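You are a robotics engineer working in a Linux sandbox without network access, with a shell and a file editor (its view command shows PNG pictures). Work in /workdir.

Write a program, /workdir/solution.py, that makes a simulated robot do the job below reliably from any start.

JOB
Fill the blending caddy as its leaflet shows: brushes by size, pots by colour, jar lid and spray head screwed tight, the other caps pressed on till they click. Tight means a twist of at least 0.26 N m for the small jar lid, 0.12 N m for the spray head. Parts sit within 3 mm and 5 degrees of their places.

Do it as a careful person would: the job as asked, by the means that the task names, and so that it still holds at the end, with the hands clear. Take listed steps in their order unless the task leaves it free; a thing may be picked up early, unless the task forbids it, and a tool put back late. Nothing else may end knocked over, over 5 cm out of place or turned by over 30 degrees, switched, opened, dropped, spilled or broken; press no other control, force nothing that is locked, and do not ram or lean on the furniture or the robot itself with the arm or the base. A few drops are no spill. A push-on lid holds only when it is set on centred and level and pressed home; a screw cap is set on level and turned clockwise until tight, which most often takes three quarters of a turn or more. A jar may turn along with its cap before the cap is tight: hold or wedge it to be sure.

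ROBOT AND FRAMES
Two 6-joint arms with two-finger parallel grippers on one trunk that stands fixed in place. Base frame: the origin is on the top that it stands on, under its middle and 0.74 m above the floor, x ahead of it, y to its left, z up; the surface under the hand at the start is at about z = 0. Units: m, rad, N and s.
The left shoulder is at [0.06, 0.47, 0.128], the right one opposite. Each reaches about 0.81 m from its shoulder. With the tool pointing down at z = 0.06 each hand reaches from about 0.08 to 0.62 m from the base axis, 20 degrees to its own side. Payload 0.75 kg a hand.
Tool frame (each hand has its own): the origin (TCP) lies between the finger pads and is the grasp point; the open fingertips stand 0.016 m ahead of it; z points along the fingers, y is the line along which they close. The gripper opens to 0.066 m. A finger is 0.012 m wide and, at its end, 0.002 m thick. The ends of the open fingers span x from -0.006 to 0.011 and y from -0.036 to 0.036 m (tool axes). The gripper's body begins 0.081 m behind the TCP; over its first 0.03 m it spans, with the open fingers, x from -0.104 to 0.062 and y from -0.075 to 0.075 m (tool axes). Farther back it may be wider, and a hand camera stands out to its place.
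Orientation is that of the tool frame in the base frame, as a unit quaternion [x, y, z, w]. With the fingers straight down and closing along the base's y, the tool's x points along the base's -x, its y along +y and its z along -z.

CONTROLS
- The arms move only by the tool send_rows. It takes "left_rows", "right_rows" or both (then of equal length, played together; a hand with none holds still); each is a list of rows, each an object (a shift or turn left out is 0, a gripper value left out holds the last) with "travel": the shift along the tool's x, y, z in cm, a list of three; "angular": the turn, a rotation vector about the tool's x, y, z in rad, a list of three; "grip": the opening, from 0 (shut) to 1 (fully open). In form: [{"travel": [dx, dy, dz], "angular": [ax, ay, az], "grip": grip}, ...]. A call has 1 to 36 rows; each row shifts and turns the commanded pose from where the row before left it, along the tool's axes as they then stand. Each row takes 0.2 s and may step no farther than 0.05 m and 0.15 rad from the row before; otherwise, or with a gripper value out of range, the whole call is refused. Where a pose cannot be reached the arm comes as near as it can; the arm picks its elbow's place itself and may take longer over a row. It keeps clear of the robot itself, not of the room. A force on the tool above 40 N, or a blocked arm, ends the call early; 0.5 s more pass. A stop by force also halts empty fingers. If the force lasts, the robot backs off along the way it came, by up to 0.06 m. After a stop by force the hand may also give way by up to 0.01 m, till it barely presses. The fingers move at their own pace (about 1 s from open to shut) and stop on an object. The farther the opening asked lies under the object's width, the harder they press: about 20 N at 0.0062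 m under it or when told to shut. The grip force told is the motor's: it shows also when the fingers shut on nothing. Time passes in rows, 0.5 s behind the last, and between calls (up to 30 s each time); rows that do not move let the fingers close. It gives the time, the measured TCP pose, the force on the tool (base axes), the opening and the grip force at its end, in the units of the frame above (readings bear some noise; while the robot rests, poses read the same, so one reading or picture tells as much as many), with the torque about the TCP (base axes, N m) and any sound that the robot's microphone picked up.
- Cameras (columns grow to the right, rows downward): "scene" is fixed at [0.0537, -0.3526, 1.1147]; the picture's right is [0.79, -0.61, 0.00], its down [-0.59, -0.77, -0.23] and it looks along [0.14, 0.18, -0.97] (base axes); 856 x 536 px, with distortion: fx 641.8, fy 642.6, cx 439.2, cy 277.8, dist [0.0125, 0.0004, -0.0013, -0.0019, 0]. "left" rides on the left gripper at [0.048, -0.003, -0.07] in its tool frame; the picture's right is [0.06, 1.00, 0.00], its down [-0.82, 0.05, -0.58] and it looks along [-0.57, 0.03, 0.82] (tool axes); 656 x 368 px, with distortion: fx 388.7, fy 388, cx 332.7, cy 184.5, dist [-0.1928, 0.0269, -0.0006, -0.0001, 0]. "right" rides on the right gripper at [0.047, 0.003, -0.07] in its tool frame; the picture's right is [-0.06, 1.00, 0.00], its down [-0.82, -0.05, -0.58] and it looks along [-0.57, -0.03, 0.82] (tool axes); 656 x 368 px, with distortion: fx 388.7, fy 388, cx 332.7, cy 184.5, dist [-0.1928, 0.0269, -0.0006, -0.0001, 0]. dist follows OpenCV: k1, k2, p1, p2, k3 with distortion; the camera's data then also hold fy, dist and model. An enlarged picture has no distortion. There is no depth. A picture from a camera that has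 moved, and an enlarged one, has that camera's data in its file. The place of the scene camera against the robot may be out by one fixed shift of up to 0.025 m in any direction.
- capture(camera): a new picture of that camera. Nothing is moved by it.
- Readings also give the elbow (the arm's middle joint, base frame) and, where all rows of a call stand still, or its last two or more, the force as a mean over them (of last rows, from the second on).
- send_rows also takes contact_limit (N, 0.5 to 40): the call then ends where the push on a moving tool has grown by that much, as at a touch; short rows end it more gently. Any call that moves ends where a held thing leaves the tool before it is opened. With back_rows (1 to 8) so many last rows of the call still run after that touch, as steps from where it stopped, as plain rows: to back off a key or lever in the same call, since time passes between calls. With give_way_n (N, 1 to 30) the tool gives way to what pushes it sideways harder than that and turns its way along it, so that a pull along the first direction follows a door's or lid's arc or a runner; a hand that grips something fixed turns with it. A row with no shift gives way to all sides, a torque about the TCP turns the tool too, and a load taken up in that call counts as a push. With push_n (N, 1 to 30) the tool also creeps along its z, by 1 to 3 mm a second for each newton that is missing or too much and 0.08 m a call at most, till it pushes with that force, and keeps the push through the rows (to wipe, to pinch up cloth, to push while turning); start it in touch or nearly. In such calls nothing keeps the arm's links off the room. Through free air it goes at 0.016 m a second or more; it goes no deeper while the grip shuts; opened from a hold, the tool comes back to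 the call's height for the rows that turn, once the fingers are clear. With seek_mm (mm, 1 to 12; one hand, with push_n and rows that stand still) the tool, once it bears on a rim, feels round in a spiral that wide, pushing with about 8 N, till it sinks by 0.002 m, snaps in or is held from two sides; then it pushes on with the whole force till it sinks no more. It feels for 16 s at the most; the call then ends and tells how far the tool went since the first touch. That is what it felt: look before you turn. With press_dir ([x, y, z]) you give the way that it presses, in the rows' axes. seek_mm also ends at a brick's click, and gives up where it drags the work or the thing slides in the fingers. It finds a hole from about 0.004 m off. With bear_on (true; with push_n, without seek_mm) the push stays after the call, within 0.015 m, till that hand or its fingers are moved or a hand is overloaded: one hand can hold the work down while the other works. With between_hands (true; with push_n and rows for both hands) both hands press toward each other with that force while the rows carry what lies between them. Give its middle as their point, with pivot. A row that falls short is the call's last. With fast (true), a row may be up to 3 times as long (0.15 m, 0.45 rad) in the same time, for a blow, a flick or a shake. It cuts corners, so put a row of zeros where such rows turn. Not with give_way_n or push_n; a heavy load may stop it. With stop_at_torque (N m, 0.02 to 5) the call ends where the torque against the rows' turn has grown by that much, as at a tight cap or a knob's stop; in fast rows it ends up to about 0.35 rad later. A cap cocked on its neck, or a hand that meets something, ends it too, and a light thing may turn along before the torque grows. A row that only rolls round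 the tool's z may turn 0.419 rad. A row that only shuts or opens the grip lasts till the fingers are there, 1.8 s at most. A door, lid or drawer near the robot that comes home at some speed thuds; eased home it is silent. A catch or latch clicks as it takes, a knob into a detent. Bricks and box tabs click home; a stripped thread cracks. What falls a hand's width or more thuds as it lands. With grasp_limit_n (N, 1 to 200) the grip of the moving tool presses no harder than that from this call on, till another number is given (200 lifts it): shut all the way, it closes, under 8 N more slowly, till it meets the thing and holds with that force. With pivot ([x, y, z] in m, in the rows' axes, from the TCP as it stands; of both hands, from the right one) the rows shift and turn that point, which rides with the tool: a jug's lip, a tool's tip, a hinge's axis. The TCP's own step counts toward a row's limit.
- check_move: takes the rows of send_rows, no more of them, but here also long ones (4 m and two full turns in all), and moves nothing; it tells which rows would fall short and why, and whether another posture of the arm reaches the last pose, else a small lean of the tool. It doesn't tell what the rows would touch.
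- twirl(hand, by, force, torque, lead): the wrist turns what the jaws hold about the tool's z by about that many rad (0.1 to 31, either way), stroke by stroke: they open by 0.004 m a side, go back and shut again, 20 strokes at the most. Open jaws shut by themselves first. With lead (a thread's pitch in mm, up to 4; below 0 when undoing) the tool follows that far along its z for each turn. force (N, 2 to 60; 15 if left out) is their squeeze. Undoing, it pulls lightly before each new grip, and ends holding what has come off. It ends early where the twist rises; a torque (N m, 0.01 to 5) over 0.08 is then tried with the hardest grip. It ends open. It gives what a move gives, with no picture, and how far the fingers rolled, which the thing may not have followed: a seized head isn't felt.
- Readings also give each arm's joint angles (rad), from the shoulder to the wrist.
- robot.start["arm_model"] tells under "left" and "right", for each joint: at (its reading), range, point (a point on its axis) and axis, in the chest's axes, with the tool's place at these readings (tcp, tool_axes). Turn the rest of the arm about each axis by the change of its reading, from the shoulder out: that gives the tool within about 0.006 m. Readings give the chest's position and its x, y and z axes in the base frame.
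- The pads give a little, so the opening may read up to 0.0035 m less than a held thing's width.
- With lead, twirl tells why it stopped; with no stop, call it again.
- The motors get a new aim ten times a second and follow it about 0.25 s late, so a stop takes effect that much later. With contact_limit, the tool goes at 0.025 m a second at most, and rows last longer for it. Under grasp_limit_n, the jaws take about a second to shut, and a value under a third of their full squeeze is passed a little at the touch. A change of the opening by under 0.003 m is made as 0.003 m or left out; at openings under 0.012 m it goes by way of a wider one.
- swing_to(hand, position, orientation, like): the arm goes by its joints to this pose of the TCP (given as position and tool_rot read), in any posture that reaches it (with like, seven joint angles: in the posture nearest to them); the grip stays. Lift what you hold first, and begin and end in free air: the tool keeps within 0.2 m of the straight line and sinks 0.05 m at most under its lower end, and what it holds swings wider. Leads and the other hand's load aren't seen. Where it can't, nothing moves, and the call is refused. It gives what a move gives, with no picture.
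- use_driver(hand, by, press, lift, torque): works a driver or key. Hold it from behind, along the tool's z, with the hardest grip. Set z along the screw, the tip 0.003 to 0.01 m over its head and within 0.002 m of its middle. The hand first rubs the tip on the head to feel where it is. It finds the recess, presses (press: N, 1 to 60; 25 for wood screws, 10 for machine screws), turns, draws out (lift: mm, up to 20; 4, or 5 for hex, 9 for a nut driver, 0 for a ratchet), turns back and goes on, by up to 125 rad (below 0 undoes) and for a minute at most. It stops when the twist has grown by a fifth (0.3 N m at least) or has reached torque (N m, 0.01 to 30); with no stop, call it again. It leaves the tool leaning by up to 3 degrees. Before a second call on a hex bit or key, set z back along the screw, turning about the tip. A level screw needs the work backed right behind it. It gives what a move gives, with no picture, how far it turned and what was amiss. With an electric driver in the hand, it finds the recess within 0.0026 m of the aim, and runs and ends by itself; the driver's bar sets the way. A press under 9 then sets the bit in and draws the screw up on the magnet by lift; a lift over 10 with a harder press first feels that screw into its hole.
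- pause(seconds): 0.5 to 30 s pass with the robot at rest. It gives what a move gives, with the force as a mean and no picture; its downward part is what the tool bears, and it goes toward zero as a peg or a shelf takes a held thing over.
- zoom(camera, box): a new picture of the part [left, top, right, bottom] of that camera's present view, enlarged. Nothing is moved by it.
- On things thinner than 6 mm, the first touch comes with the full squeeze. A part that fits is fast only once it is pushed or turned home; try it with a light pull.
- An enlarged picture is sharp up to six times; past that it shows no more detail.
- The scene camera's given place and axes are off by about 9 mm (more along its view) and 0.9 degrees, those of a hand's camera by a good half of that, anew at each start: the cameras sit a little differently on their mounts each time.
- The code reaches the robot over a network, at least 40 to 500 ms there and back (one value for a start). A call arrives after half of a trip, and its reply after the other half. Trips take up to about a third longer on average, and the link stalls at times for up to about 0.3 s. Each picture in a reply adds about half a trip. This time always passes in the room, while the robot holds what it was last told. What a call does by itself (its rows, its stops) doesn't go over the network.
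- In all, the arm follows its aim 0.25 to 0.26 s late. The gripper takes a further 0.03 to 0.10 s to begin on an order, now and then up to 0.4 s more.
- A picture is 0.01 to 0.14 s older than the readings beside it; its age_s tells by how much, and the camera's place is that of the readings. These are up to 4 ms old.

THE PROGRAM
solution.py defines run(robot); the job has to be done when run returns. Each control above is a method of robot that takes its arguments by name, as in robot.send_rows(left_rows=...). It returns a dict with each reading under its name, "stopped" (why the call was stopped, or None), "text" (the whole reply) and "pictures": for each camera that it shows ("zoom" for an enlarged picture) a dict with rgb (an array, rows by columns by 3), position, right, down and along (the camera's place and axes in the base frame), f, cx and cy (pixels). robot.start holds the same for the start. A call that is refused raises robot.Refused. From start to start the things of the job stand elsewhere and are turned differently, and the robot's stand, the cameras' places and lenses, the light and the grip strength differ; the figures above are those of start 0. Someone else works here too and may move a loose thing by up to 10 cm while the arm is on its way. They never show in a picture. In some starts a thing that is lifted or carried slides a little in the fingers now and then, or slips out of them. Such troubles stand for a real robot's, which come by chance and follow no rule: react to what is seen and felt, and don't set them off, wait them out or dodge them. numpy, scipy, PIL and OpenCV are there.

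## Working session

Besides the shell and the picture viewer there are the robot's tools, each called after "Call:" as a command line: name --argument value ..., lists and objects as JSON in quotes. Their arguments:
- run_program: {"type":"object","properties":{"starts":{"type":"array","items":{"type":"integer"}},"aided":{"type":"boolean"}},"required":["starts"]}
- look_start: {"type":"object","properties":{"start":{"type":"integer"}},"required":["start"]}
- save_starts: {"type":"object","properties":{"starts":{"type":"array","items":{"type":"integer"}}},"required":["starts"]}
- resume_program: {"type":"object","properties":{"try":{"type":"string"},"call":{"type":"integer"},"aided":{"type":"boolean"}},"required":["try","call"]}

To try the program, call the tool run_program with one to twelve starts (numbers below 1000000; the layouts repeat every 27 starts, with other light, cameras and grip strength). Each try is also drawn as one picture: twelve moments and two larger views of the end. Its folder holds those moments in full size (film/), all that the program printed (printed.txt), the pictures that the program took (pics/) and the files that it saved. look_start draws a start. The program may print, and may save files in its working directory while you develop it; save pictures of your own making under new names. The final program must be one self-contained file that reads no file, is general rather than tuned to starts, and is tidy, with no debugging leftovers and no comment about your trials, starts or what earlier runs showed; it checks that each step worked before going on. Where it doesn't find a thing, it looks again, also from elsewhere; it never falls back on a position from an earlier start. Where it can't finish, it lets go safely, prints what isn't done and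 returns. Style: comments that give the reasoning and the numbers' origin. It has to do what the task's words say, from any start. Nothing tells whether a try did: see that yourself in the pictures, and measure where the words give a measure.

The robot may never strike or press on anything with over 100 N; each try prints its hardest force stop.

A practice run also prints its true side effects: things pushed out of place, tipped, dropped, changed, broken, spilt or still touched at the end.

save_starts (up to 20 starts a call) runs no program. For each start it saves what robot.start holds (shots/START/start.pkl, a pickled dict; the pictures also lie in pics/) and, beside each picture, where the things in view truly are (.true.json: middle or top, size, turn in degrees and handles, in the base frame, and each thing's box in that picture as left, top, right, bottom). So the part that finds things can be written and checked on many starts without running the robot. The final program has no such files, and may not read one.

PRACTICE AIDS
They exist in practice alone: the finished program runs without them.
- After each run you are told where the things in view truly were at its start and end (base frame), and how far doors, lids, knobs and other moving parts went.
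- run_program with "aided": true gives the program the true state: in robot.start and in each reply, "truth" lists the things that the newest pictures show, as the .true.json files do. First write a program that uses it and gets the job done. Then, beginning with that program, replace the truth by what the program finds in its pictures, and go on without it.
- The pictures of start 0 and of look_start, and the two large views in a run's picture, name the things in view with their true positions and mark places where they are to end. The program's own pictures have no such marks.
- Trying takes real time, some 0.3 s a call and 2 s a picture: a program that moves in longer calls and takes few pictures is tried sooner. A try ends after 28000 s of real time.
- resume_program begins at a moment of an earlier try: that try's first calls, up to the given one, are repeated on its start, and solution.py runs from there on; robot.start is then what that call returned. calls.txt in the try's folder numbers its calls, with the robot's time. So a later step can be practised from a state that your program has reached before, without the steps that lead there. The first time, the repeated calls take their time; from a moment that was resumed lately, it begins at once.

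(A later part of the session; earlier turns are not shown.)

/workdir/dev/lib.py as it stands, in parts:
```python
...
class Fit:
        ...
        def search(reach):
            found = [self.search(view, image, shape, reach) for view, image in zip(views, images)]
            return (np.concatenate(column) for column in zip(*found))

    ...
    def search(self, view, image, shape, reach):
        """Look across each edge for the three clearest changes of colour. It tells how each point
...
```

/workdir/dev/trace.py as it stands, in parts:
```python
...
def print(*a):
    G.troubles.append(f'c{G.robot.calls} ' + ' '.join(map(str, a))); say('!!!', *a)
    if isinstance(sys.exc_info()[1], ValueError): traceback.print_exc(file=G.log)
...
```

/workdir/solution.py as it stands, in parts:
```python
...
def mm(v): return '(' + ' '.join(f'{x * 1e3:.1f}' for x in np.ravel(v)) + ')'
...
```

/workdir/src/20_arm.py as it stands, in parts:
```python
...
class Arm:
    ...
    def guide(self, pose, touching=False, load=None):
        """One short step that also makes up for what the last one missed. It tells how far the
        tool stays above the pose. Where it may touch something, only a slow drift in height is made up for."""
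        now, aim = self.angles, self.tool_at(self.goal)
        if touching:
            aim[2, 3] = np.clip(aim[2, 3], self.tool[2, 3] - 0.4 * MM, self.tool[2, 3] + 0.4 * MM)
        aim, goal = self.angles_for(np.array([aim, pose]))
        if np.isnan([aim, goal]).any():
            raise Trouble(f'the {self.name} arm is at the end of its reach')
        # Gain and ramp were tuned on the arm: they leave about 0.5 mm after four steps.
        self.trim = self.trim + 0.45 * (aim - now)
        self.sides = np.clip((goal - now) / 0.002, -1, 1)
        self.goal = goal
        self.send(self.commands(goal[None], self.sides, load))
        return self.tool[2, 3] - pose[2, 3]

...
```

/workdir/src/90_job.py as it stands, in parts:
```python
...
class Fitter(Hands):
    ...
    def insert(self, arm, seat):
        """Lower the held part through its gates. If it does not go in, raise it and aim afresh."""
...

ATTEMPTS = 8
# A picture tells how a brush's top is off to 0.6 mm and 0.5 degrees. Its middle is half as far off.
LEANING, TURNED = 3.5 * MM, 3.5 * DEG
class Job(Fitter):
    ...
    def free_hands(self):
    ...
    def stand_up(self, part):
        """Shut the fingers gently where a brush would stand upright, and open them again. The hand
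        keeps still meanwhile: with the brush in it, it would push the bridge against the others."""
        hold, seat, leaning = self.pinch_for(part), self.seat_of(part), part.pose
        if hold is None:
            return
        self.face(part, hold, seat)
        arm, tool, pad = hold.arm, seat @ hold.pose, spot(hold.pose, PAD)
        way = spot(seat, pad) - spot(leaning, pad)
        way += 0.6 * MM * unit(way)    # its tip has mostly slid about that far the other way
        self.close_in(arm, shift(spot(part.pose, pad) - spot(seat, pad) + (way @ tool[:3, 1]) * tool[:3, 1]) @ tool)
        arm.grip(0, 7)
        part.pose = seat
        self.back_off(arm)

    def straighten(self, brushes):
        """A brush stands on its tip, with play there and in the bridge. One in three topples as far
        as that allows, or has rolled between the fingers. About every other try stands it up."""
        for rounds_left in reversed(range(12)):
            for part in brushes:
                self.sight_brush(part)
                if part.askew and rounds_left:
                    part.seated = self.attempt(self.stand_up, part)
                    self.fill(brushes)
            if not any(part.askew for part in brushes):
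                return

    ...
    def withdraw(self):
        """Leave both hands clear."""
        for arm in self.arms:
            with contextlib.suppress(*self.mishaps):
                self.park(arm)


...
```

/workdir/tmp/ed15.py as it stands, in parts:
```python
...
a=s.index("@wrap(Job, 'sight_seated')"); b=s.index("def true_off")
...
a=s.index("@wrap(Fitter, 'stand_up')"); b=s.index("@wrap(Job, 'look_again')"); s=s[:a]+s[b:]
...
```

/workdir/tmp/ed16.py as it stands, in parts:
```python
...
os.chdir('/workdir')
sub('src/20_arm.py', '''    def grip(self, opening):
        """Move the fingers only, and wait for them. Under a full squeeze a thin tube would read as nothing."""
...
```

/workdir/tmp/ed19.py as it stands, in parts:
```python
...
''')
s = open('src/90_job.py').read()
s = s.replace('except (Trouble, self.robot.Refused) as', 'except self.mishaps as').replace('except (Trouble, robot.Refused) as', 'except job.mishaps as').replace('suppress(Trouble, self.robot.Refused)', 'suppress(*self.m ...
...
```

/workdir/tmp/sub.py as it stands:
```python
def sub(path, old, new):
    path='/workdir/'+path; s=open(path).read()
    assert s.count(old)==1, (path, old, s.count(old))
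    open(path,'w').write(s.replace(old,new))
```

```bash
cd /workdir; python3 - <<'E'
import glob,re,numpy as np
m=[]
for f in glob.glob('/workdir/runs/069*/raw.txt'):
    for l in open(f):
        x=re.search(r' send_poses at .* miss \((\S+) (\S+) (\S+)\)',l)
        if x: m.append((np.linalg.norm([float(v) for v in x.groups()]),f[26:29],l[:6],l))
m.sort(); print(len(m)); 
import collections
# drop the intermediate calls of long moves
keep=[]
for f in glob.glob('/workdir/runs/069*/raw.txt'):
    L=[l for l in open(f)]
    for i,l in enumerate(L[:-1]):
        x=re.search(r' send_poses at .* miss \((\S+) (\S+) (\S+)\)',l)
        if x and ('send_poses' not in L[i+1] or L[i+1].split()[2]!=l.split()[2] or int(L[i+1].split()[0][1:])>int(l.split()[0][1:])+1):
            keep.append((round(np.linalg.norm([float(v) for v in x.groups()]),1),f[26:29],l.split()[0]))
keep.sort(); print(len(keep),keep[-14:])
E
```

```text
15031
3755 [(np.float64(6.5), '/ra', 'c1310'), (np.float64(6.6), '/ra', 'c1237'), (np.float64(6.6), '/ra', 'c1318'), (np.float64(6.6), '/ra', 'c16'), (np.float64(6.7), '/ra', 'c1164'), (np.float64(6.7), '/ra', 'c1373'), (np.float64(6.8), '/ra', 'c946'), (np.float64(7.1), '/ra', 'c511'), (np.float64(7.3), '/ra', 'c86'), (np.float64(7.6), '/ra', 'c1155'), (np.float64(7.9), '/ra', 'c82'), (np.float64(8.3), '/ra', 'c1185'), (np.float64(8.3), '/ra', 'c1186'), (np.float64(291.1), '/ra', 'c259')]
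```

```bash
cd /workdir; sed -n 40,116p src/10_head.py; sed -n 1,102p src/40_shapes.py; sed -n '/^class Vessel/,/^ANY_WAY/p' src/40_shapes.py
```

```text
    pose[..., b, a] = np.sin(angle)
    pose[..., a, b] = -np.sin(angle)
    return pose


def twist(vector):
    """Pose from a rotation vector followed by a shift (six numbers)."""
    vector = np.asarray(vector, float)
    pose = shift(vector[..., 3:])
    pose[..., :3, :3] = Rotation.from_rotvec(vector[..., :3].reshape(-1, 3)).as_matrix().reshape(
        vector.shape[:-1] + (3, 3))
    return pose


def untwist(pose):
    turns = Rotation.from_matrix(pose[..., :3, :3].reshape(-1, 3, 3)).as_rotvec()
    return np.concatenate([turns.reshape(pose.shape[:-2] + (3,)), pose[..., :3, 3]], -1)


def inverse(pose):
    back = np.zeros_like(pose)
    back[..., :3, :3] = np.swapaxes(pose[..., :3, :3], -1, -2)
    back[..., :3, 3] = -(back[..., :3, :3] @ pose[..., :3, 3:])[..., 0]
    back[..., 3, 3] = 1
    return back


def moved(pose, points):
    """Points (n x 3) carried by one pose or by each of a stack."""
    return points @ np.swapaxes(pose[..., :3, :3], -1, -2) + pose[..., None, :3, 3]


def spot(pose, point):
    return pose[..., :3, :3] @ np.asarray(point, float) + pose[..., :3, 3]


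def length(vector):
    return np.linalg.norm(vector, axis=-1)


def unit(vector):
    return vector / (length(vector)[..., None] + 1e-12)


def angle_between(a, b):
    return np.arctan2(length(np.cross(a, b)), np.sum(a * b, -1))


def swing(a, b):
    """The shortest turn that takes direction a to direction b."""
    vector = unit(np.cross(a, b)) * angle_between(a, b)[..., None]
    return twist(np.concatenate([vector, 0 * vector], -1))


def about(point, pose):
    """The same turn, made about a point."""
    return shift(point) @ pose @ shift(-np.asarray(point))


def heading(vector):
    return np.arctan2(vector[..., 1], vector[..., 0])


def wrapped(angle):
    return (angle + np.pi) % (2 * np.pi) - np.pi


def grid(*axes):
    """All combinations of the given values, one per row."""
    return np.stack(np.meshgrid(*axes, indexing='ij'), -1).reshape(-1, len(axes)).astype(float)


def circle(count):
    angles = np.arange(count) * 2 * np.pi / count
    return np.c_[np.cos(angles), np.sin(angles), 0 * angles]


# ------------------------------------------------------------------------------------------------
# The caddy and its parts. Sizes were measured in close pictures and are given in millimetres.
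# ------------------------------------------------------------------------------------------------

def ring_edge(centre, radius, sense=0, spacing=4 * MM):
    around = circle(max(14, int(2 * np.pi * radius / spacing)))
    return np.asarray(centre) + radius * around, np.cross(Z, around), sense


def straight_edge(start, end, spacing=4 * MM):
    start, end = np.asarray(start, float), np.asarray(end, float)
    count = max(2, int(length(end - start) / spacing))
    return start + (np.arange(count)[:, None] + 0.5) / count * (end - start), unit(end - start), 0


def frame_edges(half_x, half_y, z, spacing):
    corners = np.array([[-1, -1, 1], [1, -1, 1], [1, 1, 1], [-1, 1, 1]]) * [half_x, half_y, z]
    return [straight_edge(a, b, spacing) for a, b in zip(corners, np.roll(corners, 1, 0))]


def end_patch(radius, z, facing=1):
    """Points on a round end, with the way they face. Patches are where a part's colours are read."""
    points = np.vstack([z * Z + scale * radius * circle(6) for scale in (0.3, 0.7)])
    return points, facing * Z + 0 * points


class Solid:
    """A box, or a cylinder along its z, by the pose of its middle and its half sizes."""

    def __init__(self, pose, half, cylinder=False):
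        self.pose, self.half, self.cylinder = pose, np.array(half, float), cylinder
        base = circle(12) if cylinder else grid([-1, 1], [-1, 1], [0])
        self.corners = moved(pose, np.vstack([base + Z, base - Z]) * self.half)
        self.low, self.high = self.corners.min(0), self.corners.max(0)

    def distance(self, points):
        local = abs((points - self.pose[:3, 3]) @ self.pose[:3, :3])
        if self.cylinder:
            local = np.stack([length(local[..., :2]), local[..., 2]], -1)
        beyond = local - self.half[-local.shape[-1]:]
        return length(np.maximum(beyond, 0)) + np.minimum(beyond.max(-1), 0)

    def crosses(self, ends):
        """Whether it is in the way of straight lines between two sets of ends, with 0.5 mm to spare."""
        start, end = (ends - self.pose[:3, 3]) @ self.pose[:3, :3] / (self.half + 0.5 * MM)
        way = end - start + 1e-9
        # Along each of its axes, a line is within it for a stretch: the middle and half length of that.
        middle, half = -start / way, 1 / abs(way)
        if self.cylinder:
            across = np.sum(way[..., :2] ** 2, -1, keepdims=True)
            middle[..., :2] = -np.sum(start[..., :2] * way[..., :2], -1, keepdims=True) / across
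            miss = length((start + middle * way)[..., :2])[..., None]
            half[..., :2] = np.sqrt(np.maximum(1 - miss ** 2, 0) / across)
        return np.maximum((middle - half).max(-1), 0) < np.minimum((middle + half).min(-1), 1)

    def at(self, pose):
        return Solid(pose @ self.pose, self.half, self.cylinder)

    def balls(self):
        """Balls (x, y, z, radius) at most 16 mm apart that stand for it when it is carried."""
        xs, ys, zs = (np.linspace(-half, half, int(half / 0.008) + 2) for half in self.half)
        points = np.vstack([circle(10) * self.half + z * Z for z in zs]) if self.cylinder else grid(xs, ys, zs)
        return np.c_[moved(self.pose, points), np.full(len(points), 0.5 * MM)]


def box(pose, low, high):
    low, high = np.array(low, float), np.array(high, float)
    return Solid(pose @ shift((low + high) / 2), (high - low) / 2)


def rod(start, end, radius):
    start, end = np.array(start, float), np.array(end, float)
    return Solid(shift((start + end) / 2) @ swing(Z, end - start + 1e-9), [radius, radius, length(end - start) / 2], True)


PAD = np.array([2.5, 0, 11]) * MM    # where the fingers bear on a part, in the tool frame


def holds(heights, leans, rolls=(0,)):
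    """Tool poses that pinch a part on its z axis at a height, leaning away from that axis (deg).

    With a negative lean the camera is on the upper side of the hand.
    """
    height, lean, roll = grid(heights, leans, rolls).T
    return turn(2, roll * DEG) @ shift(height[:, None] * MM * Z) @ turn(1, np.pi - lean * DEG) @ shift(-PAD)


def rim_holds(leans):
    """The same for flat parts: the lowest corner of the fingertips stays 2.5 mm above their foot."""
    return np.vstack([holds([2.5 + 5 * np.cos(lean * DEG) + 6.5 * abs(np.sin(lean * DEG))], [lean]) for lean in leans])


def yaws(step, full=360):
    return turn(2, np.arange(0, full, step) * DEG)


class Turned:
    """A round part along its z.

    outline lists radius and height from the bottom up, and for a flattened part its half thickness
    along y. rings are the circles that show on it, or in it through a mouth of some radius. grips
    lists its kinds of holds: tool poses, and its width there. Its colour shows between the heights tinted, or else on its top.
class Vessel(Turned):
    """If it has fallen on its side, it is taken at a slant, so that it can be stood up."""

    def __init__(self, *sizes, **more):
        super().__init__(*sizes, **more)
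        poses, width = self.holds[0]
        self.falls = np.split(yaws(6) @ self.lying(self.radius / MM), 2)
        self.rescues = [(holds([spot(poses[0], PAD)[2] / MM], ANY_WAY[9:15]), width)]


class Jar(Vessel):
    """Of clear glass, so the edges of its label show all the way round."""

    LABEL = 18.3, 40.3

    def hides(self, points, eye, slants):
        return super().hides(points, eye, slants) & ~np.isclose(points[:, 2:] / MM, self.LABEL).any(1)


class Capped(Vessel):
    """A vessel with its screw cap on at a height, held by the cap."""

    def __init__(self, vessel, cap, height):
        lower = [row for row in vessel.outline / MM if row[1] < height]
        upper = [row + height * Y for row in cap.outline / MM if row[1] >= 0]
        upper = upper[np.argmax([row[0] for row in upper]):]
        rings = [ring for ring in vessel.rings / MM if ring[1] < height]
        rings += [ring + [0, height] for ring in cap.rings / MM if ring[1] >= 0]
        super().__init__(lower + [[lower[-1][0], height]] + upper, rings,
                         [(shift(height * MM * Z) @ poses, width / MM) for poses, width in cap.holds[:1]])
        self.height, self.foot = height * MM, 2 * vessel.radius
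        self.patches = [(points + self.height * Z, facing) for points, facing in cap.patches] + vessel.patches


class Squeezed:
    """A thin-walled part as it looks between the fingers: narrower along its y by a factor."""

    def __init__(self, shape, factor):
        self.shape, self.scale = shape, np.array([1, factor, 1])
        self.bottom, self.top, self.slack = shape.bottom, shape.top, shape.slack

    def edges(self, eye):
        edges = self.shape.edges(eye / self.scale)
        edges.points, edges.along = edges.points * self.scale, unit(edges.along * self.scale)
        return edges


class Caddy:
    """The caddy's frame lies under its middle: x along the rows, y from the pots to the brushes."""

    TOP, FLOOR, slack = 25.6 * MM, 12 * MM, 0
    HALF = np.array([145, 97, 12.8]) * MM
    # x, y and radius of each part's hole, as the leaflet assigns them
    HOLES = {name: np.array(hole) * MM for name, hole in {
        'white pot': (-99, -65, 20), 'teal pot': (-33, -65, 20),
        'blue pot': (33, -65, 20), 'purple pot': (99, -65, 20),
        'bottle': (-90, 3, 19), 'jar': (0, 3, 25), 'cup': (90, 3, 25),
        'white brush': (-95, 75, 5.7), 'green brush': (-57, 75, 5.7), 'blue brush': (-15, 75, 5.7),
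        'red brush': (34, 75, 5.7), 'black brush': (90, 75, 5.7)}.items()}
    POSTS = np.array([[-128, 75, 0], [128, 75, 0]]) * MM
    SHOULDER, PIN_TOP = 74 * MM, 89.5 * MM

    def __init__(self):
        # A dark hole looks 0.33 mm smaller in radius than it is.
        pieces = [ring_edge([x, y, self.TOP], radius - 0.33 * MM, 1, 3 * MM) for x, y, radius in self.HOLES.values()]
        self.outline = Edges(pieces + frame_edges(*self.HALF[:2], self.TOP, 10 * MM))
        self.bulk = [Solid(shift(self.HALF * Z), self.HALF)] + [
            rod(post + low * Z, post + high * Z, radius) for post in self.POSTS
            for low, high, radius in ((self.TOP, self.SHOULDER, 8 * MM), (self.SHOULDER, self.PIN_TOP, 4 * MM))]

    def edges(self, eye):
        return self.outline


class Bridge:
    """Its frame lies under its middle, and on the caddy it is turned like the caddy's."""

    HALF = np.array([142, 17, 5]) * MM
    HOLES = np.array([(-128, 4.8), (-95, 6.2), (-57, 7.2), (-15, 8.2), (34, 9.2), (90, 10.2), (128, 4.8)]) * MM
    spins, bottom, top, radius, reach, slack = np.zeros(1), 0, 10 * MM, 143 * MM, 143 * MM, 0
    rests, attitudes, doubles, falls = yaws(90), yaws(1.5), Turned.doubles, []
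    patches = [(grid([-0.11, -0.035, 0.01, 0.06], [-0.01, 0.01], [top]), np.tile(Z, (8, 1)))]

    def __init__(self):
        # Only the holes tell where it lies along its length, so they get most of the points.
        self.outline = Edges([ring_edge([x, 0, self.top], radius, 0, 2 * MM) for x, radius in self.HOLES]
                             + frame_edges(self.HALF[0], 16.8 * MM, self.top, 7 * MM))
        self.bulk = [Solid(shift(self.HALF * Z), self.HALF)]
        # It is held near its middle, unless that is hemmed in.
        self.holds, self.rescues = (
            [(np.vstack([turn(2, half) @ shift(x * MM * X) @ rim_holds([0, -15, 15, -30, 30]) for half in (0, np.pi) for x in xs]), 34 * MM)]
            for xs in ((0, -20, 20, -40, 40, -55, 55), (-80, 80, -105, 105, -125, 125)))

    def edges(self, eye):
        return self.outline


class Block:
    """The wooden stand that the spray head comes in. It stays where it is."""

    HALF = np.array([24.1, 24.1, 27.5]) * MM
    bottom, top, reach, slack = 0, 55 * MM, 40 * MM, 0
    attitudes, doubles = yaws(6, 90), Turned.doubles
    patches = [(grid([-0.018, 0.018], [-0.018, 0.018], [top]), np.tile(Z, (4, 1)))]

    def __init__(self):
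        self.bulk = [Solid(shift(self.HALF * Z), self.HALF)]

    def edges(self, eye):
        pieces = frame_edges(*self.HALF[:2], self.top, 3 * MM) + [ring_edge(self.top * Z, 4.8 * MM, 1)]
        for side in turn(2, np.arange(4) * 90 * DEG):
            left, right = moved(side, self.HALF * [[1, -1, 0], [1, 1, 0]])
            if eye @ side[:3, 0] > self.HALF[0]:
                pieces += [straight_edge(a, b, 3 * MM) for a, b in
                           ((left, right), (left, left + self.top * Z), (right, right + self.top * Z))]
        return Edges(pieces)


class Leaflet:
    """An A3 sheet on a wedge-shaped stand. Its frame lies at the middle of its lower edge, z up the sheet."""

    WIDTH, HEIGHT, LEAN, slack = 0.42, 0.3, 30 * DEG, 0

    def __init__(self, side=1):
        # Only its lower edge and the side toward the table's middle are in the pictures.
        corners = np.array([[0, side, 1], [0, side, 0], [0, -side, 0]]) * [0, self.WIDTH / 2, self.HEIGHT]
        self.outline = Edges([straight_edge(a, b, 8 * MM) for a, b in zip(corners, corners[1:])])
        self.bulk = [box(np.eye(4), [-3 * MM, -self.WIDTH / 2, -0.01], [0.17, self.WIDTH / 2, self.HEIGHT])]

    def edges(self, eye):
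        return self.outline


UPRIGHT = [0, -10, 10, -20, 20, -30, 30, -40, 40]
ANY_WAY = UPRIGHT + [-50, 50, -60, 60, -70, 70, -80, 80]
```

```bash
cd /workdir; cat src/65_relief.py; cat build.py
```

```text
class Relief:
    """What some pictures agree on, level by level over a piece of the table.

    Redrawn on the level that it lies on, an edge falls at the same place in all pictures, and on
    any other level it is smeared out. So a shape is where its edges meet edges on their own levels.
    """

    STEP, LEVEL, MARGIN = 2.5 * MM, 6 * MM, 72    # the margin, in cells, holds half the caddy
    DIRECTIONS = 8
    ONE = 4000    # pictures are kept as whole numbers, to save memory

    def __init__(self, views, low, high):
        self.views, self.plan = views, Plan(low, high, self.STEP)
        self.levels, self.sheets = {}, []
        for view in views:
            # Out to 50 degrees from plumb, in cells fine enough for the dip tube.
            reach = 1.2 * view.eye[2]
            fine = Plan(view.eye[:2] - reach, view.eye[:2] + reach, self.STEP / 2)
            image, seen = fine.redraw(view, 0)
            cosine, sine, seen = edge_directions(image, seen, 0.6)
            weight = np.maximum(1 - (length(fine.cells - view.eye[:2]) / reach) ** 2, 0) * 0.3 / view.eye[2]
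            sheet = cv2.GaussianBlur((np.dstack([cosine, sine, seen]) * weight[..., None]).astype(np.float32), (0, 0), 1)
            j, i, columns, rows = cv2.boundingRect(np.uint8(sheet[..., 2] > 0))
            if rows:
                self.sheets.append((view.eye, fine.cells[i, j].copy(), np.int16(sheet[i:i + rows, j:j + columns] * self.ONE)))

    def fused(self, height):
        """The edge directions that the pictures agree on at a height."""
        total = np.zeros(self.plan.shape + (3,), np.float32)
        for eye, low, sheet in self.sheets:
            # From one level to another, a picture only grows or shrinks about the camera's foot.
            scale = eye[2] / (eye[2] - height)
            corner = (eye[:2] + scale * (self.plan.low - eye[:2]) - low) / (self.STEP / 2)
            warp = np.c_[np.eye(2) * scale * 2, corner[::-1]]
            total += cv2.warpAffine(sheet, warp, self.plan.shape[::-1], flags=cv2.INTER_LINEAR | cv2.WARP_INVERSE_MAP)
        return total[..., :2] / (total[..., 2:] + 0.3 * self.ONE)

    def level(self, index):
        """For each direction, how much of an edge runs that way in each cell, in hundredths."""
        if index not in self.levels:
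            angles = 2 * np.pi * np.arange(self.DIRECTIONS) / self.DIRECTIONS
            ways = -np.stack([np.cos(angles), np.sin(angles)]).astype(np.float32)
            layers = np.moveaxis(np.int16(np.rint(self.fused(index * self.LEVEL) @ ways * 100)), 2, 0)
            self.levels[index] = np.pad(layers, [(0, 0), (self.MARGIN,) * 2, (self.MARGIN,) * 2])
        return self.levels[index]

    def votes(self, shape, attitude, window):
        """For each cell of a window (first column and row, and how many), how well the edges of a
        shape match if it is there."""
        edges = shape.edges(spot(inverse(attitude), Z))
        points, along = moved(attitude, edges.points), edges.along @ attitude[:3, :3].T
        level = np.flatnonzero(abs(along[:, 2]) < 0.6)
        level = level[np.linspace(0, len(level) - 1, min(len(level), 70)).astype(int)]
        cells = np.rint(points[level] / [self.STEP, self.STEP, self.LEVEL]).astype(int)
        cells[:, :2] += np.array(window[1::-1]) + self.MARGIN
        ways = np.rint(heading(along[level]) / np.pi * self.DIRECTIONS).astype(int) % self.DIRECTIONS
        total = np.zeros(window[:1:-1], np.int16)
        for (i, j, index), way in zip(cells, ways):
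            total += self.level(index)[way, i:i + total.shape[0], j:j + total.shape[1]]
        return total / np.float32(100 * len(level))

    def guesses(self, shape, attitudes, allowed, count):
        """The best matching poses of a shape in the allowed cells, with their votes."""
        if not allowed.any():
            return []
        j, i, columns, rows = window = cv2.boundingRect(np.uint8(allowed))
        best, which = np.zeros((rows, columns), np.float32), np.zeros((rows, columns), int)
        for index, attitude in enumerate(attitudes):
            votes = self.votes(shape, attitude, window)
            which[votes > best] = index
            best = np.maximum(best, votes)
        best *= allowed[i:i + rows, j:j + columns] & (best == cv2.dilate(best, np.ones((9, 9), np.uint8)))
        return [(best[a, b], shift([*self.plan.cells[i + a, j + b], 0]) @ attitudes[which[a, b]])
                for a, b in zip(*np.unravel_index(np.argsort(-best, None)[:count], best.shape)) if best[a, b] > 0]

    def beside(self, solids, height, margin=3 * MM):
        """The cells that lie outside some solids at a height."""
        cells = np.dstack([self.plan.cells, np.full(self.plan.shape, height)])
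        return np.all([solid.distance(cells) > margin for solid in solids], 0)

    def wall(self, beyond):
        """The y of the wall's foot: the clearest long edge beyond some y, or that y if there is none."""
        ahead = self.level(0)[0, self.MARGIN:-self.MARGIN, self.MARGIN:-self.MARGIN].mean(0)
        ys = self.plan.cells[0, :, 1]
        return ys[np.argmax(ahead * (ys < beyond))] if np.any(ahead[ys < beyond] > 14) else beyond

    def clutter(self, known):
        """Points on the outlines of low things other than the known ones. Stains are shorter than 20 mm."""
        edges = np.max([length(self.fused(index * self.LEVEL)) for index in range(3)], 0) > 0.3
        edges &= self.beside(known, 5 * MM, 12 * MM)
        _, labels, boxes, _ = cv2.connectedComponentsWithStats(np.uint8(edges))
        return self.plan.cells[edges & (boxes[:, 2:4].max(1) * self.STEP > 0.019)[labels]]


def corners_of(shape, pose):
    return moved(pose, np.vstack([solid.corners for solid in shape.bulk]))


def best_views(views, shape, pose, count):
    """The pictures that show the most of a shape, and from nearest."""
    corners = corners_of(shape, pose)
    shown = np.array([np.mean(view.shows(view.pixels(corners)[0])) for view in views])
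    worth = shown ** 2 / length(np.array([view.eye for view in views]) - corners.mean(0))
    return [views[index] for index in np.argsort(-worth)[:count] if shown[index] > 0.4]


def resting_freedom(shape, pose):
    """The frame and the spread for fitting a thing that rests on something."""
    tilt = 0.002 if pose[2, 2] > 0.99 else 0.02
    return shift(spot(pose, (shape.bottom + shape.top) / 2 * Z)), [tilt, tilt, 1.5 * MM / shape.reach, 3 * MM, 3 * MM, 1.2 * MM]


def patch_colours(views, patch, poses, blockers):
    """For each pose, the colours that pictures show on a patch, which are clipped, and how well they show it."""
    points, facing = moved(poses, patch[0]), patch[1] @ np.swapaxes(poses[..., :3, :3], -1, -2)
    values, colours, shown = [], [], []
    for view in views:
        pixels = view.pixels(points)[0]
        values.append(sample(view.rgb, pixels))
        colours.append(np.log(values[-1] / view.arm.white + 0.03))
        shown.append((view.shows(pixels) & ~hidden(points, view.eye, blockers))
                     * np.clip(np.sum(unit(view.eye - points) * facing, -1) / 0.3 - 0.4, 0, 1))
    return np.concatenate(colours, -2), np.concatenate(values, -2) > CLIPPED, np.concatenate(shown, -1)


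def likeness(views, part, poses, blockers=(), unseen=0.5):
    """From 1 down to 0, how well the colours suit a part at each pose; unseen is what a patch
    counts that no picture shows. Hue varies far less than brightness."""
    total = 1
    for patch, colour in zip(part.shape.patches, part.colours):
        colours, clipped, shown = patch_colours(views, patch, poses, blockers)
        off = colours - colour
        off += clipped * np.minimum(off.max(-1, keepdims=True) - off, 0.3)    # they may be that much brighter
        hues = 0.06 + 0.25 * colour.std() + 0.03 * abs(colour.mean())    # strong and dark colours vary more
        suits = 1 / (1 + (off.mean(-1) / 0.6) ** 2 + (off.std(-1) / hues) ** 2)
        total = total * (np.sum(suits * shown, -1) + 2 * unseen) / (np.sum(shown, -1) + 2)
    return total


def merit_of(fit, views, part, unseen=0.5):
    """The share of a part's edges that are there, times the likeness of its colours. It is 0.3 to
    0.9 for the part itself, and as a rule under 0.25 for anything but another of the parts."""
    return fit.share * likeness(views, part, fit.pose, fit.blockers, unseen) ** (1 / len(part.colours))


def match(views, part, pose, blockers):
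    """Fit a part near a pose. It gives the merit and the pose; the merit is None if no picture shows the place."""
    near = best_views(views, part.shape, pose, 12)
    if not near:
        return None, pose
    frame, spread = resting_freedom(part.shape, pose)
    fit = Fit(near[:4], part.shape, pose, spread, (7, 4, 3, 2), blockers, frame)
    sunk = min(corners_of(part.shape, fit.pose)[:, 2].min(), 0)    # it may seem to be in the table
    return merit_of(fit, near, part), shift(-sunk * Z) @ fit.pose


def likeliest(views, part, guesses):
    """The three poses for a part that votes and colours speak most for."""
    shape, ranked = part.shape, []
    for votes, pose in guesses:
        near = best_views(views, shape, pose, 12)
        if near:
            suits = likeness(near, part, pose @ shape.doubles)
            ranked.append((votes * suits.max(), pose @ shape.doubles[suits.argmax()]))
    return [pose for _, pose in sorted(ranked, key=lambda one: -one[0])[:3]]


def overlap(solids, others):
    """Whether the middle of one of some solids lies in one of the others, or the other way round."""
    return any(a.distance(b.pose[:3, 3]) < 0 or b.distance(a.pose[:3, 3]) < 0 for a in solids for b in others)


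def bristle_end(view, shape, top):
    """Seen from above, the bristles end in a strip of even tan, 2 mm wide, between their streaked sides.
    It gives how clearly that shows near a point (0.35 to 0.75), the strip's heading and its middle."""
    plan = Plan(top[:2] - shape.radius - 0.016, top[:2] + shape.radius + 0.016, 0.15 * MM)
    image, shown = plan.redraw(view, top[2])
    red, _, blue = np.moveaxis(np.log(image + 10), 2, 0)
    streaks = length(np.dstack(np.gradient(cv2.GaussianBlur(red, (0, 0), 0.6))))
    even = np.float32(shown * np.clip((red - blue) / 0.8, 0, 1) / (1 + (streaks / 0.012) ** 2))
    half = int(shape.radius / plan.step) + 2
    cells = np.moveaxis(np.mgrid[-half:half + 1, -half:half + 1], 0, 2) * plan.step

    def strip_at(angle):
        axes = turn(2, angle)[:2, :2]
        out = np.linalg.norm(cells @ axes / [0.97 * shape.radius, 0.9 * MM], 3, -1)
        strip = np.float32(np.clip(6.5 - 6 * out, 0, 1))
        scores = cv2.matchTemplate(even, strip / strip.sum(), cv2.TM_CCORR)
        # Wooden things below are as even, but wider.
        aside = np.rint(axes[:, 1] * 4.5 * MM / plan.step).astype(int)
        scores -= 0.6 * np.maximum(np.roll(scores, aside, (0, 1)), np.roll(scores, -aside, (0, 1)))
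        i, j = np.unravel_index(scores.argmax(), scores.shape)
        return scores[i, j], angle, np.r_[plan.cells[i + half, j + half], top[2]]

    _, rough, _ = max(map(strip_at, np.arange(0, 180, 4) * DEG))
    return max(map(strip_at, rough + np.arange(-4, 4.1, 0.5) * DEG))


def find_leaflet(views, low, high):
    """The pose of a leaflet that faces the robot, with its middle between two y. None if not seen."""
    foot = grid([0.53], np.linspace(low - 0.2, high + 0.2, 15), [0])
    sheet, views = Leaflet(-np.sign(low)), [view for view in views if view.shows(view.pixels(foot)[0]).any()]
    if not views:
        return None
    poses = shift(grid(np.arange(0.44, 0.6, 4 * MM), np.arange(low, high, 4 * MM), [4 * MM])) @ turn(1, LEAFLET.LEAN)
    pose = poses[sum(score_poses(view, sheet.outline, poses, 2) for view in views).argmax()]
    fit = Fit(views, sheet, pose, [0.004, 0.01, 0.01, 4 * MM, 4 * MM, 2 * MM], (7, 4, 3, 2))
    return fit.pose if fit.share > 0.45 and fit.count > 25 else None


"""build.py [dev/exp.py]  -> solution.py (with harness if an experiment is given); always writes dev/lib.py"""
import sys,glob
body=''.join(open(f).read() for f in sorted(glob.glob('/workdir/src/*.py')))
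h=open('/workdir/dev/harness.py').read()
open('/workdir/dev/lib.py','w').write(body+'\n\n'+h)
if len(sys.argv)>1:
    if sys.argv[1]=='final': open('/workdir/solution.py','w').write(body.rstrip()+'\n')
    else: open('/workdir/solution.py','w').write(body+'\n\n'+h+''.join(open(f).read() for f in sys.argv[1:]))
```

```bash
cd /workdir; python3 - <<'E'
import sys,re; sys.path.insert(0,'tmp')
from sub import sub
sub('src/20_arm.py','# Gain and ramp were tuned on the arm: they leave about 0.5 mm after four steps.','# At a gain under a half, joints that stick and slip do not overshoot. Four steps leave about 0.5 mm.')
sub('src/90_job.py','''        """A brush stands on its tip, with play there and in the bridge. One in three topples as far
        as that allows, or has rolled between the fingers. About every other try stands it up."""''','''        """A brush stands on its tip, with play there and in the bridge. So it may topple as far as that
        allows, again and again, and standing one up may upset the next. It may also have rolled."""''')
sub('src/90_job.py','# its tip has mostly slid about that far the other way','# in toppling, it has pushed its tip about that far the other way')
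sub('src/90_job.py','ATTEMPTS = 8\n','ATTEMPTS = 12    # with each part; they cost only time\n')
sub('src/90_job.py','''        """Leave both hands clear."""
''','''        """Leave both hands empty and clear."""
        with contextlib.suppress(*self.mishaps):
            self.free_hands()
''')
E
python3 build.py final; awk 'length>122{print FILENAME":"FNR": "length}' src/*.py | wc -l; awk 'length>122{print FILENAME":"FNR": "$0}' src/*.py | cut -c5-200; python3 - <<'E'
import ast,re,collections
s=open('/workdir/solution.py').read(); t=ast.parse(s)
words=collections.Counter(re.findall(r'[A-Za-z_]\w*',re.sub(r'#.*|""".*?"""','',re.sub(r'""".*?"""','',s,flags=re.S))))
print([w for w,c in words.items() if c==1 and any((isinstance(n,(ast.FunctionDef,ast.ClassDef)) and n.name==w) or (isinstance(n,ast.Name) and n.id==w and isinstance(n.ctx,ast.Store)) or (isinstance(n,ast.Attribute) and n.attr==w and isinstance(n.ctx,ast.Store)) or (isinstance(n,ast.alias) and n.name==w) for n in ast.walk(t))])
for f in ast.walk(t):
    if isinstance(f,ast.FunctionDef):
        st={n.id for n in ast.walk(f) if isinstance(n,ast.Name) and isinstance(n.ctx,ast.Store)}|{a.arg for a in f.args.args}
        ld={n.id for n in ast.walk(f) if isinstance(n,ast.Name) and isinstance(n.ctx,ast.Load)}
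        u=st-ld-{'_','self'}
        if u: print(f.name,u)
print(len(s.split('\n')))
E
```

```text
26
20_arm.py:133:         out = UPPER_ARM[0] * np.cos(shoulder) + UPPER_ARM[2] * np.sin(shoulder) + FOREARM * np.sin(shoulder + angles[..., 2])
30_view.py:72:         slices = [[[x, y, z + MM] for y, top in ((inner - 0.6 * MM + 0.06 * (0.016 - z), high), (outer, 0.0124 - 0.21 * z))
30_view.py:126:         some.points, some.along, some.sense, some.group = (values[keep] for values in (self.points, self.along, self.sense, self.group))
40_shapes.py:102:     lists its kinds of holds: tool poses, and its width there. Its colour shows between the heights tinted, or else on its top.
40_shapes.py:185:         super().__init__(outline, [(2, 0), (3, 3), (neck, 152), (0.96 * head, 188), (head, long)], [(grips, 2 * handle)], 3,
40_shapes.py:291:             [(np.vstack([turn(2, half) @ shift(x * MM * X) @ rim_holds([0, -15, 15, -30, 30]) for half in (0, np.pi) for x in xs]), 34 * MM)]
40_shapes.py:341: POT_LID = Turned([(21.45, 0), (21.45, 11.3)], [(21.45, 0), (21.4, 11.3)], [(rim_holds(UPRIGHT[:7]), 43), (rim_holds(ANY_WAY[7:11]), 43)])
40_shapes.py:342: JAR_LID = Turned([(23.6, 0), (23.6, 12.8)], [(23.6, 0), (23.6, 12.8)], [(rim_holds(UPRIGHT[:7]), 47.2), (rim_holds(ANY_WAY[7:11]), 47.2)])
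40_shapes.py:346: JAR = Jar([(24, 0), (24, 43), (21, 49.5), (21, 62)], [(24, 0), (22.4, 2), *((24, z) for z in Jar.LABEL), (21, 62), (19.6, 62)],
40_shapes.py:348: BOTTLE = Vessel([(18, 0), (18, 48.3), (10.1, 58), (10.1, 73.7)], [(18, 0), (16.9, 2), (18, 48.3), (10.1, 73.7), (8.9, 73.7)],
40_shapes.py:353:                     [(holds([11], ANY_WAY), 27.4), (holds([11], ACROSS), 27.4), (holds([41], ANY_WAY[9:] + ACROSS[:4]), 15),
40_shapes.py:393:     def __init__(self, name, shape, place=(0, 0), height=0, gates=(), rest=3.5, vessel=None, tight=0, snaps=False, bar=0.2):
40_shapes.py:423:     parts += [Part(name, shape, holes[name], floor, [13.6]) for name, shape in (('cup', CUP), ('jar', JAR), ('bottle', BOTTLE))]
40_shapes.py:428:     parts += [Part(colour + ' lid', POT_LID, holes[colour + ' pot'], 47.3 * MM, [8.7], 5.5, snaps=True) for colour in colours]
50_space.py:94:                 which, ball = np.nonzero(np.all((balls[near] + reach > solid.low) & (balls[near] - reach < solid.high), 2))
50_space.py:115:         start = np.clip(start, JOINT_LOW + self.arm.offsets + 1.01 * JOINT_RESERVE, JOINT_HIGH + self.arm.offsets - 1.01 * JOINT_RESERVE)
65_relief.py:25:                 self.sheets.append((view.eye, fine.cells[i, j].copy(), np.int16(sheet[i:i + rows, j:j + columns] * self.ONE)))
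65_relief.py:110:     return shift(spot(pose, (shape.bottom + shape.top) / 2 * Z)), [tilt, tilt, 1.5 * MM / shape.reach, 3 * MM, 3 * MM, 1.2 * MM]
70_cell.py:48:         return solids + [solid for part in (self.block, *self.parts.values()) if part not in without for solid in part.solids()]
70_cell.py:200:             fits = [sight_caddy(view, before, 0.012) for view in self.tour(first.arm, [first.arm.true_angles(first.readings)])]
80_hands.py:109:             merit = (take[:, :, None] + worth[:, None] + sight[:, None, None] - 0.3 * span(here[:, :, None, 0], arm.angles)
80_hands.py:161:                     lacking = np.maximum([min(EASY, move.take) - move.leave, EASY - onward.take, 0.5 - onward.ease], 0).sum()
80_hands.py:254:         pad, spread = view.tool @ shift(PAD), np.r_[np.minimum([0.015, 0.025, 0.015], MM / arm.held.shape.reach), MM, 0.4 * MM, MM]
80_hands.py:255:         fit = fit_around([view], shape, view.tool @ arm.first_grasp, pad, grid([0], swings, [0], slides, [0], slides), spread)
90_job.py:317:                 part.pose = pose if self.over_seat(part, pose) else shift(arm.tool[:3, 3] * [1, 1, 0]) @ part.shape.attitudes[0]
90_job.py:404:                 merit += (merit > 2.5) * 8 * abs(hold.pose[:, None, :3, 1] @ lean) + self.random.uniform(0, 0.2, merit.shape)
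['numpy', 'on_level']
edges {'eye'}
edges {'eye'}
edges {'eye'}
2833
```

```bash
cd /workdir; awk 'length>122{print FILENAME":"FNR": "$0}' src/*.py; grep -n "on_level" src/*.py; wc -l src/*.py
```

```text
src/20_arm.py:133:         out = UPPER_ARM[0] * np.cos(shoulder) + UPPER_ARM[2] * np.sin(shoulder) + FOREARM * np.sin(shoulder + angles[..., 2])
src/30_view.py:72:         slices = [[[x, y, z + MM] for y, top in ((inner - 0.6 * MM + 0.06 * (0.016 - z), high), (outer, 0.0124 - 0.21 * z))
src/30_view.py:126:         some.points, some.along, some.sense, some.group = (values[keep] for values in (self.points, self.along, self.sense, self.group))
src/40_shapes.py:102:     lists its kinds of holds: tool poses, and its width there. Its colour shows between the heights tinted, or else on its top.
src/40_shapes.py:185:         super().__init__(outline, [(2, 0), (3, 3), (neck, 152), (0.96 * head, 188), (head, long)], [(grips, 2 * handle)], 3,
src/40_shapes.py:291:             [(np.vstack([turn(2, half) @ shift(x * MM * X) @ rim_holds([0, -15, 15, -30, 30]) for half in (0, np.pi) for x in xs]), 34 * MM)]
src/40_shapes.py:341: POT_LID = Turned([(21.45, 0), (21.45, 11.3)], [(21.45, 0), (21.4, 11.3)], [(rim_holds(UPRIGHT[:7]), 43), (rim_holds(ANY_WAY[7:11]), 43)])
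src/40_shapes.py:342: JAR_LID = Turned([(23.6, 0), (23.6, 12.8)], [(23.6, 0), (23.6, 12.8)], [(rim_holds(UPRIGHT[:7]), 47.2), (rim_holds(ANY_WAY[7:11]), 47.2)])
src/40_shapes.py:346: JAR = Jar([(24, 0), (24, 43), (21, 49.5), (21, 62)], [(24, 0), (22.4, 2), *((24, z) for z in Jar.LABEL), (21, 62), (19.6, 62)],
src/40_shapes.py:348: BOTTLE = Vessel([(18, 0), (18, 48.3), (10.1, 58), (10.1, 73.7)], [(18, 0), (16.9, 2), (18, 48.3), (10.1, 73.7), (8.9, 73.7)],
src/40_shapes.py:353:                     [(holds([11], ANY_WAY), 27.4), (holds([11], ACROSS), 27.4), (holds([41], ANY_WAY[9:] + ACROSS[:4]), 15),
src/40_shapes.py:393:     def __init__(self, name, shape, place=(0, 0), height=0, gates=(), rest=3.5, vessel=None, tight=0, snaps=False, bar=0.2):
src/40_shapes.py:423:     parts += [Part(name, shape, holes[name], floor, [13.6]) for name, shape in (('cup', CUP), ('jar', JAR), ('bottle', BOTTLE))]
src/40_shapes.py:428:     parts += [Part(colour + ' lid', POT_LID, holes[colour + ' pot'], 47.3 * MM, [8.7], 5.5, snaps=True) for colour in colours]
src/50_space.py:94:                 which, ball = np.nonzero(np.all((balls[near] + reach > solid.low) & (balls[near] - reach < solid.high), 2))
src/50_space.py:115:         start = np.clip(start, JOINT_LOW + self.arm.offsets + 1.01 * JOINT_RESERVE, JOINT_HIGH + self.arm.offsets - 1.01 * JOINT_RESERVE)
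src/65_relief.py:25:                 self.sheets.append((view.eye, fine.cells[i, j].copy(), np.int16(sheet[i:i + rows, j:j + columns] * self.ONE)))
src/65_relief.py:110:     return shift(spot(pose, (shape.bottom + shape.top) / 2 * Z)), [tilt, tilt, 1.5 * MM / shape.reach, 3 * MM, 3 * MM, 1.2 * MM]
src/70_cell.py:48:         return solids + [solid for part in (self.block, *self.parts.values()) if part not in without for solid in part.solids()]
src/70_cell.py:200:             fits = [sight_caddy(view, before, 0.012) for view in self.tour(first.arm, [first.arm.true_angles(first.readings)])]
src/80_hands.py:109:             merit = (take[:, :, None] + worth[:, None] + sight[:, None, None] - 0.3 * span(here[:, :, None, 0], arm.angles)
src/80_hands.py:161:                     lacking = np.maximum([min(EASY, move.take) - move.leave, EASY - onward.take, 0.5 - onward.ease], 0).sum()
src/80_hands.py:254:         pad, spread = view.tool @ shift(PAD), np.r_[np.minimum([0.015, 0.025, 0.015], MM / arm.held.shape.reach), MM, 0.4 * MM, MM]
src/80_hands.py:255:         fit = fit_around([view], shape, view.tool @ arm.first_grasp, pad, grid([0], swings, [0], slides, [0], slides), spread)
src/90_job.py:317:                 part.pose = pose if self.over_seat(part, pose) else shift(arm.tool[:3, 3] * [1, 1, 0]) @ part.shape.attitudes[0]
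src/90_job.py:404:                 merit += (merit > 2.5) * 8 * abs(hold.pose[:, None, :3, 1] @ lean) + self.random.uniform(0, 0.2, merit.shape)
src/30_view.py:45:    def on_level(self, pixels, height):
   116 src/10_head.py
   318 src/20_arm.py
   264 src/30_view.py
   429 src/40_shapes.py
   170 src/50_space.py
   104 src/60_find.py
   210 src/65_relief.py
   366 src/70_cell.py
   383 src/80_hands.py
   472 src/90_job.py
  2832 total
```

```bash
cd /workdir; awk 'length>122{print FILENAME":"FNR": "length}' src/*.py | wc -l; awk 'length>120{print FILENAME":"FNR": "length}' src/*.py | wc -l; sed -n 30,76p src/30_view.py; sed -n 120,128p src/30_view.py; sed -n 128,137p src/20_arm.py
```

```text
26
36
    def eye(self):
        return self.pose[:3, 3]

    def pixels(self, points):
        """Pixel and depth of points of the world. Far outside the picture the lens model is capped."""
        local = (points - self.eye) @ self.pose[:3, :3]
        depth = local[..., 2]
        x, y = (local[..., axis] / np.maximum(depth, 1e-4) for axis in (0, 1))
        k1, k2, p1, p2, _ = self.dist
        r2 = np.minimum(x * x + y * y, 2.2)
        gain = 1 + k1 * r2 + k2 * r2 * r2
        skew = 2 * np.clip(p1 * y + p2 * x, -0.01, 0.01)
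        bent = np.stack([x * (gain + skew) + p2 * r2, y * (gain + skew) + p1 * r2], -1)
        return np.clip(self.centre + self.focal * bent, -2e4, 2e4), depth

    def on_level(self, pixels, height):
        """The points at a height that these pixels show."""
        matrix = np.array([[self.focal[0], 0, self.centre[0]], [0, self.focal[1], self.centre[1]], [0, 0, 1]])
        flat = cv2.undistortPointsIter(np.array(pixels, float).reshape(-1, 1, 2), matrix, np.array(self.dist, float),
                                       None, None, (cv2.TERM_CRITERIA_COUNT, 30, 0))[:, 0]
        rays = np.c_[flat, np.ones(len(flat))] @ self.pose[:3, :3].T
        return self.eye + rays * ((height - self.eye[2]) / rays[:, 2:])


class View(Lens):
    """A picture of a hand camera, with the true place of the camera."""

    def __init__(self, picture, arm):
        super().__init__(picture)
        self.rgb = np.ascontiguousarray(picture['rgb'][..., :3])
        self.stated = self.pose
        self.arm, self.readings, self.opening = arm, arm.readings, arm.opening
        self.place()

    def place(self):
        """Work out the camera's true pose from the arm's present calibration."""
        arm = self.arm
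        self.pose = (arm.tool_at(arm.true_angles(self.readings)) @ inverse(arm.stated_tool(self.readings))
                     @ self.stated @ arm.mount_error)
        self.tool = self.pose @ inverse(arm.mount)
        self.fingers = np.zeros(self.rgb.shape[:2], np.uint8)
        # Each finger in slices, its outer face narrower than its inner one, and the slide behind it.
        slices = [[[x, y, z + MM] for y, top in ((inner - 0.6 * MM + 0.06 * (0.016 - z), high), (outer, 0.0124 - 0.21 * z))
                   for x in (low - MM, top + MM)]
                  for z in np.linspace(0.016, -0.056, 7) for low, high, inner, outer in [finger_section(z, self.opening)]]
        bodies = [np.vstack(pair) for pair in zip(slices, slices[1:])]
        bodies.append(grid([-0.02, 0.0285], self.opening / 2 + np.linspace(0.01, 0.06, 6), [-0.06, -0.045]))
        self.along = np.vstack([np.broadcast_to(piece[1], np.shape(piece[0])) for piece in pieces])
        self.sense = np.concatenate([np.full(len(piece[0]), piece[2]) for piece in pieces])
        self.group = np.concatenate([np.full(len(piece[0]), index) for index, piece in enumerate(pieces)])

    def only(self, keep):
        some = copy.copy(self)
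        some.points, some.along, some.sense, some.group = (values[keep] for values in (self.points, self.along, self.sense, self.group))
        return some

        return self.shoulder @ link_frames(readings)[..., 6, :, :]

    def in_range(self, angles):
        """Within the joints' ranges, with the wrist off the waist's axis, which it cannot be steered across."""
        readings, shoulder = angles - self.offsets, angles[..., 1]
        out = UPPER_ARM[0] * np.cos(shoulder) + UPPER_ARM[2] * np.sin(shoulder) + FOREARM * np.sin(shoulder + angles[..., 2])
        return np.all((readings > JOINT_LOW + JOINT_RESERVE) & (readings < JOINT_HIGH - JOINT_RESERVE), -1) & (out > 0.08)

    def angles_for(self, tool):
        """True joint angles for true tool poses; NaN where the arm cannot take them."""
```

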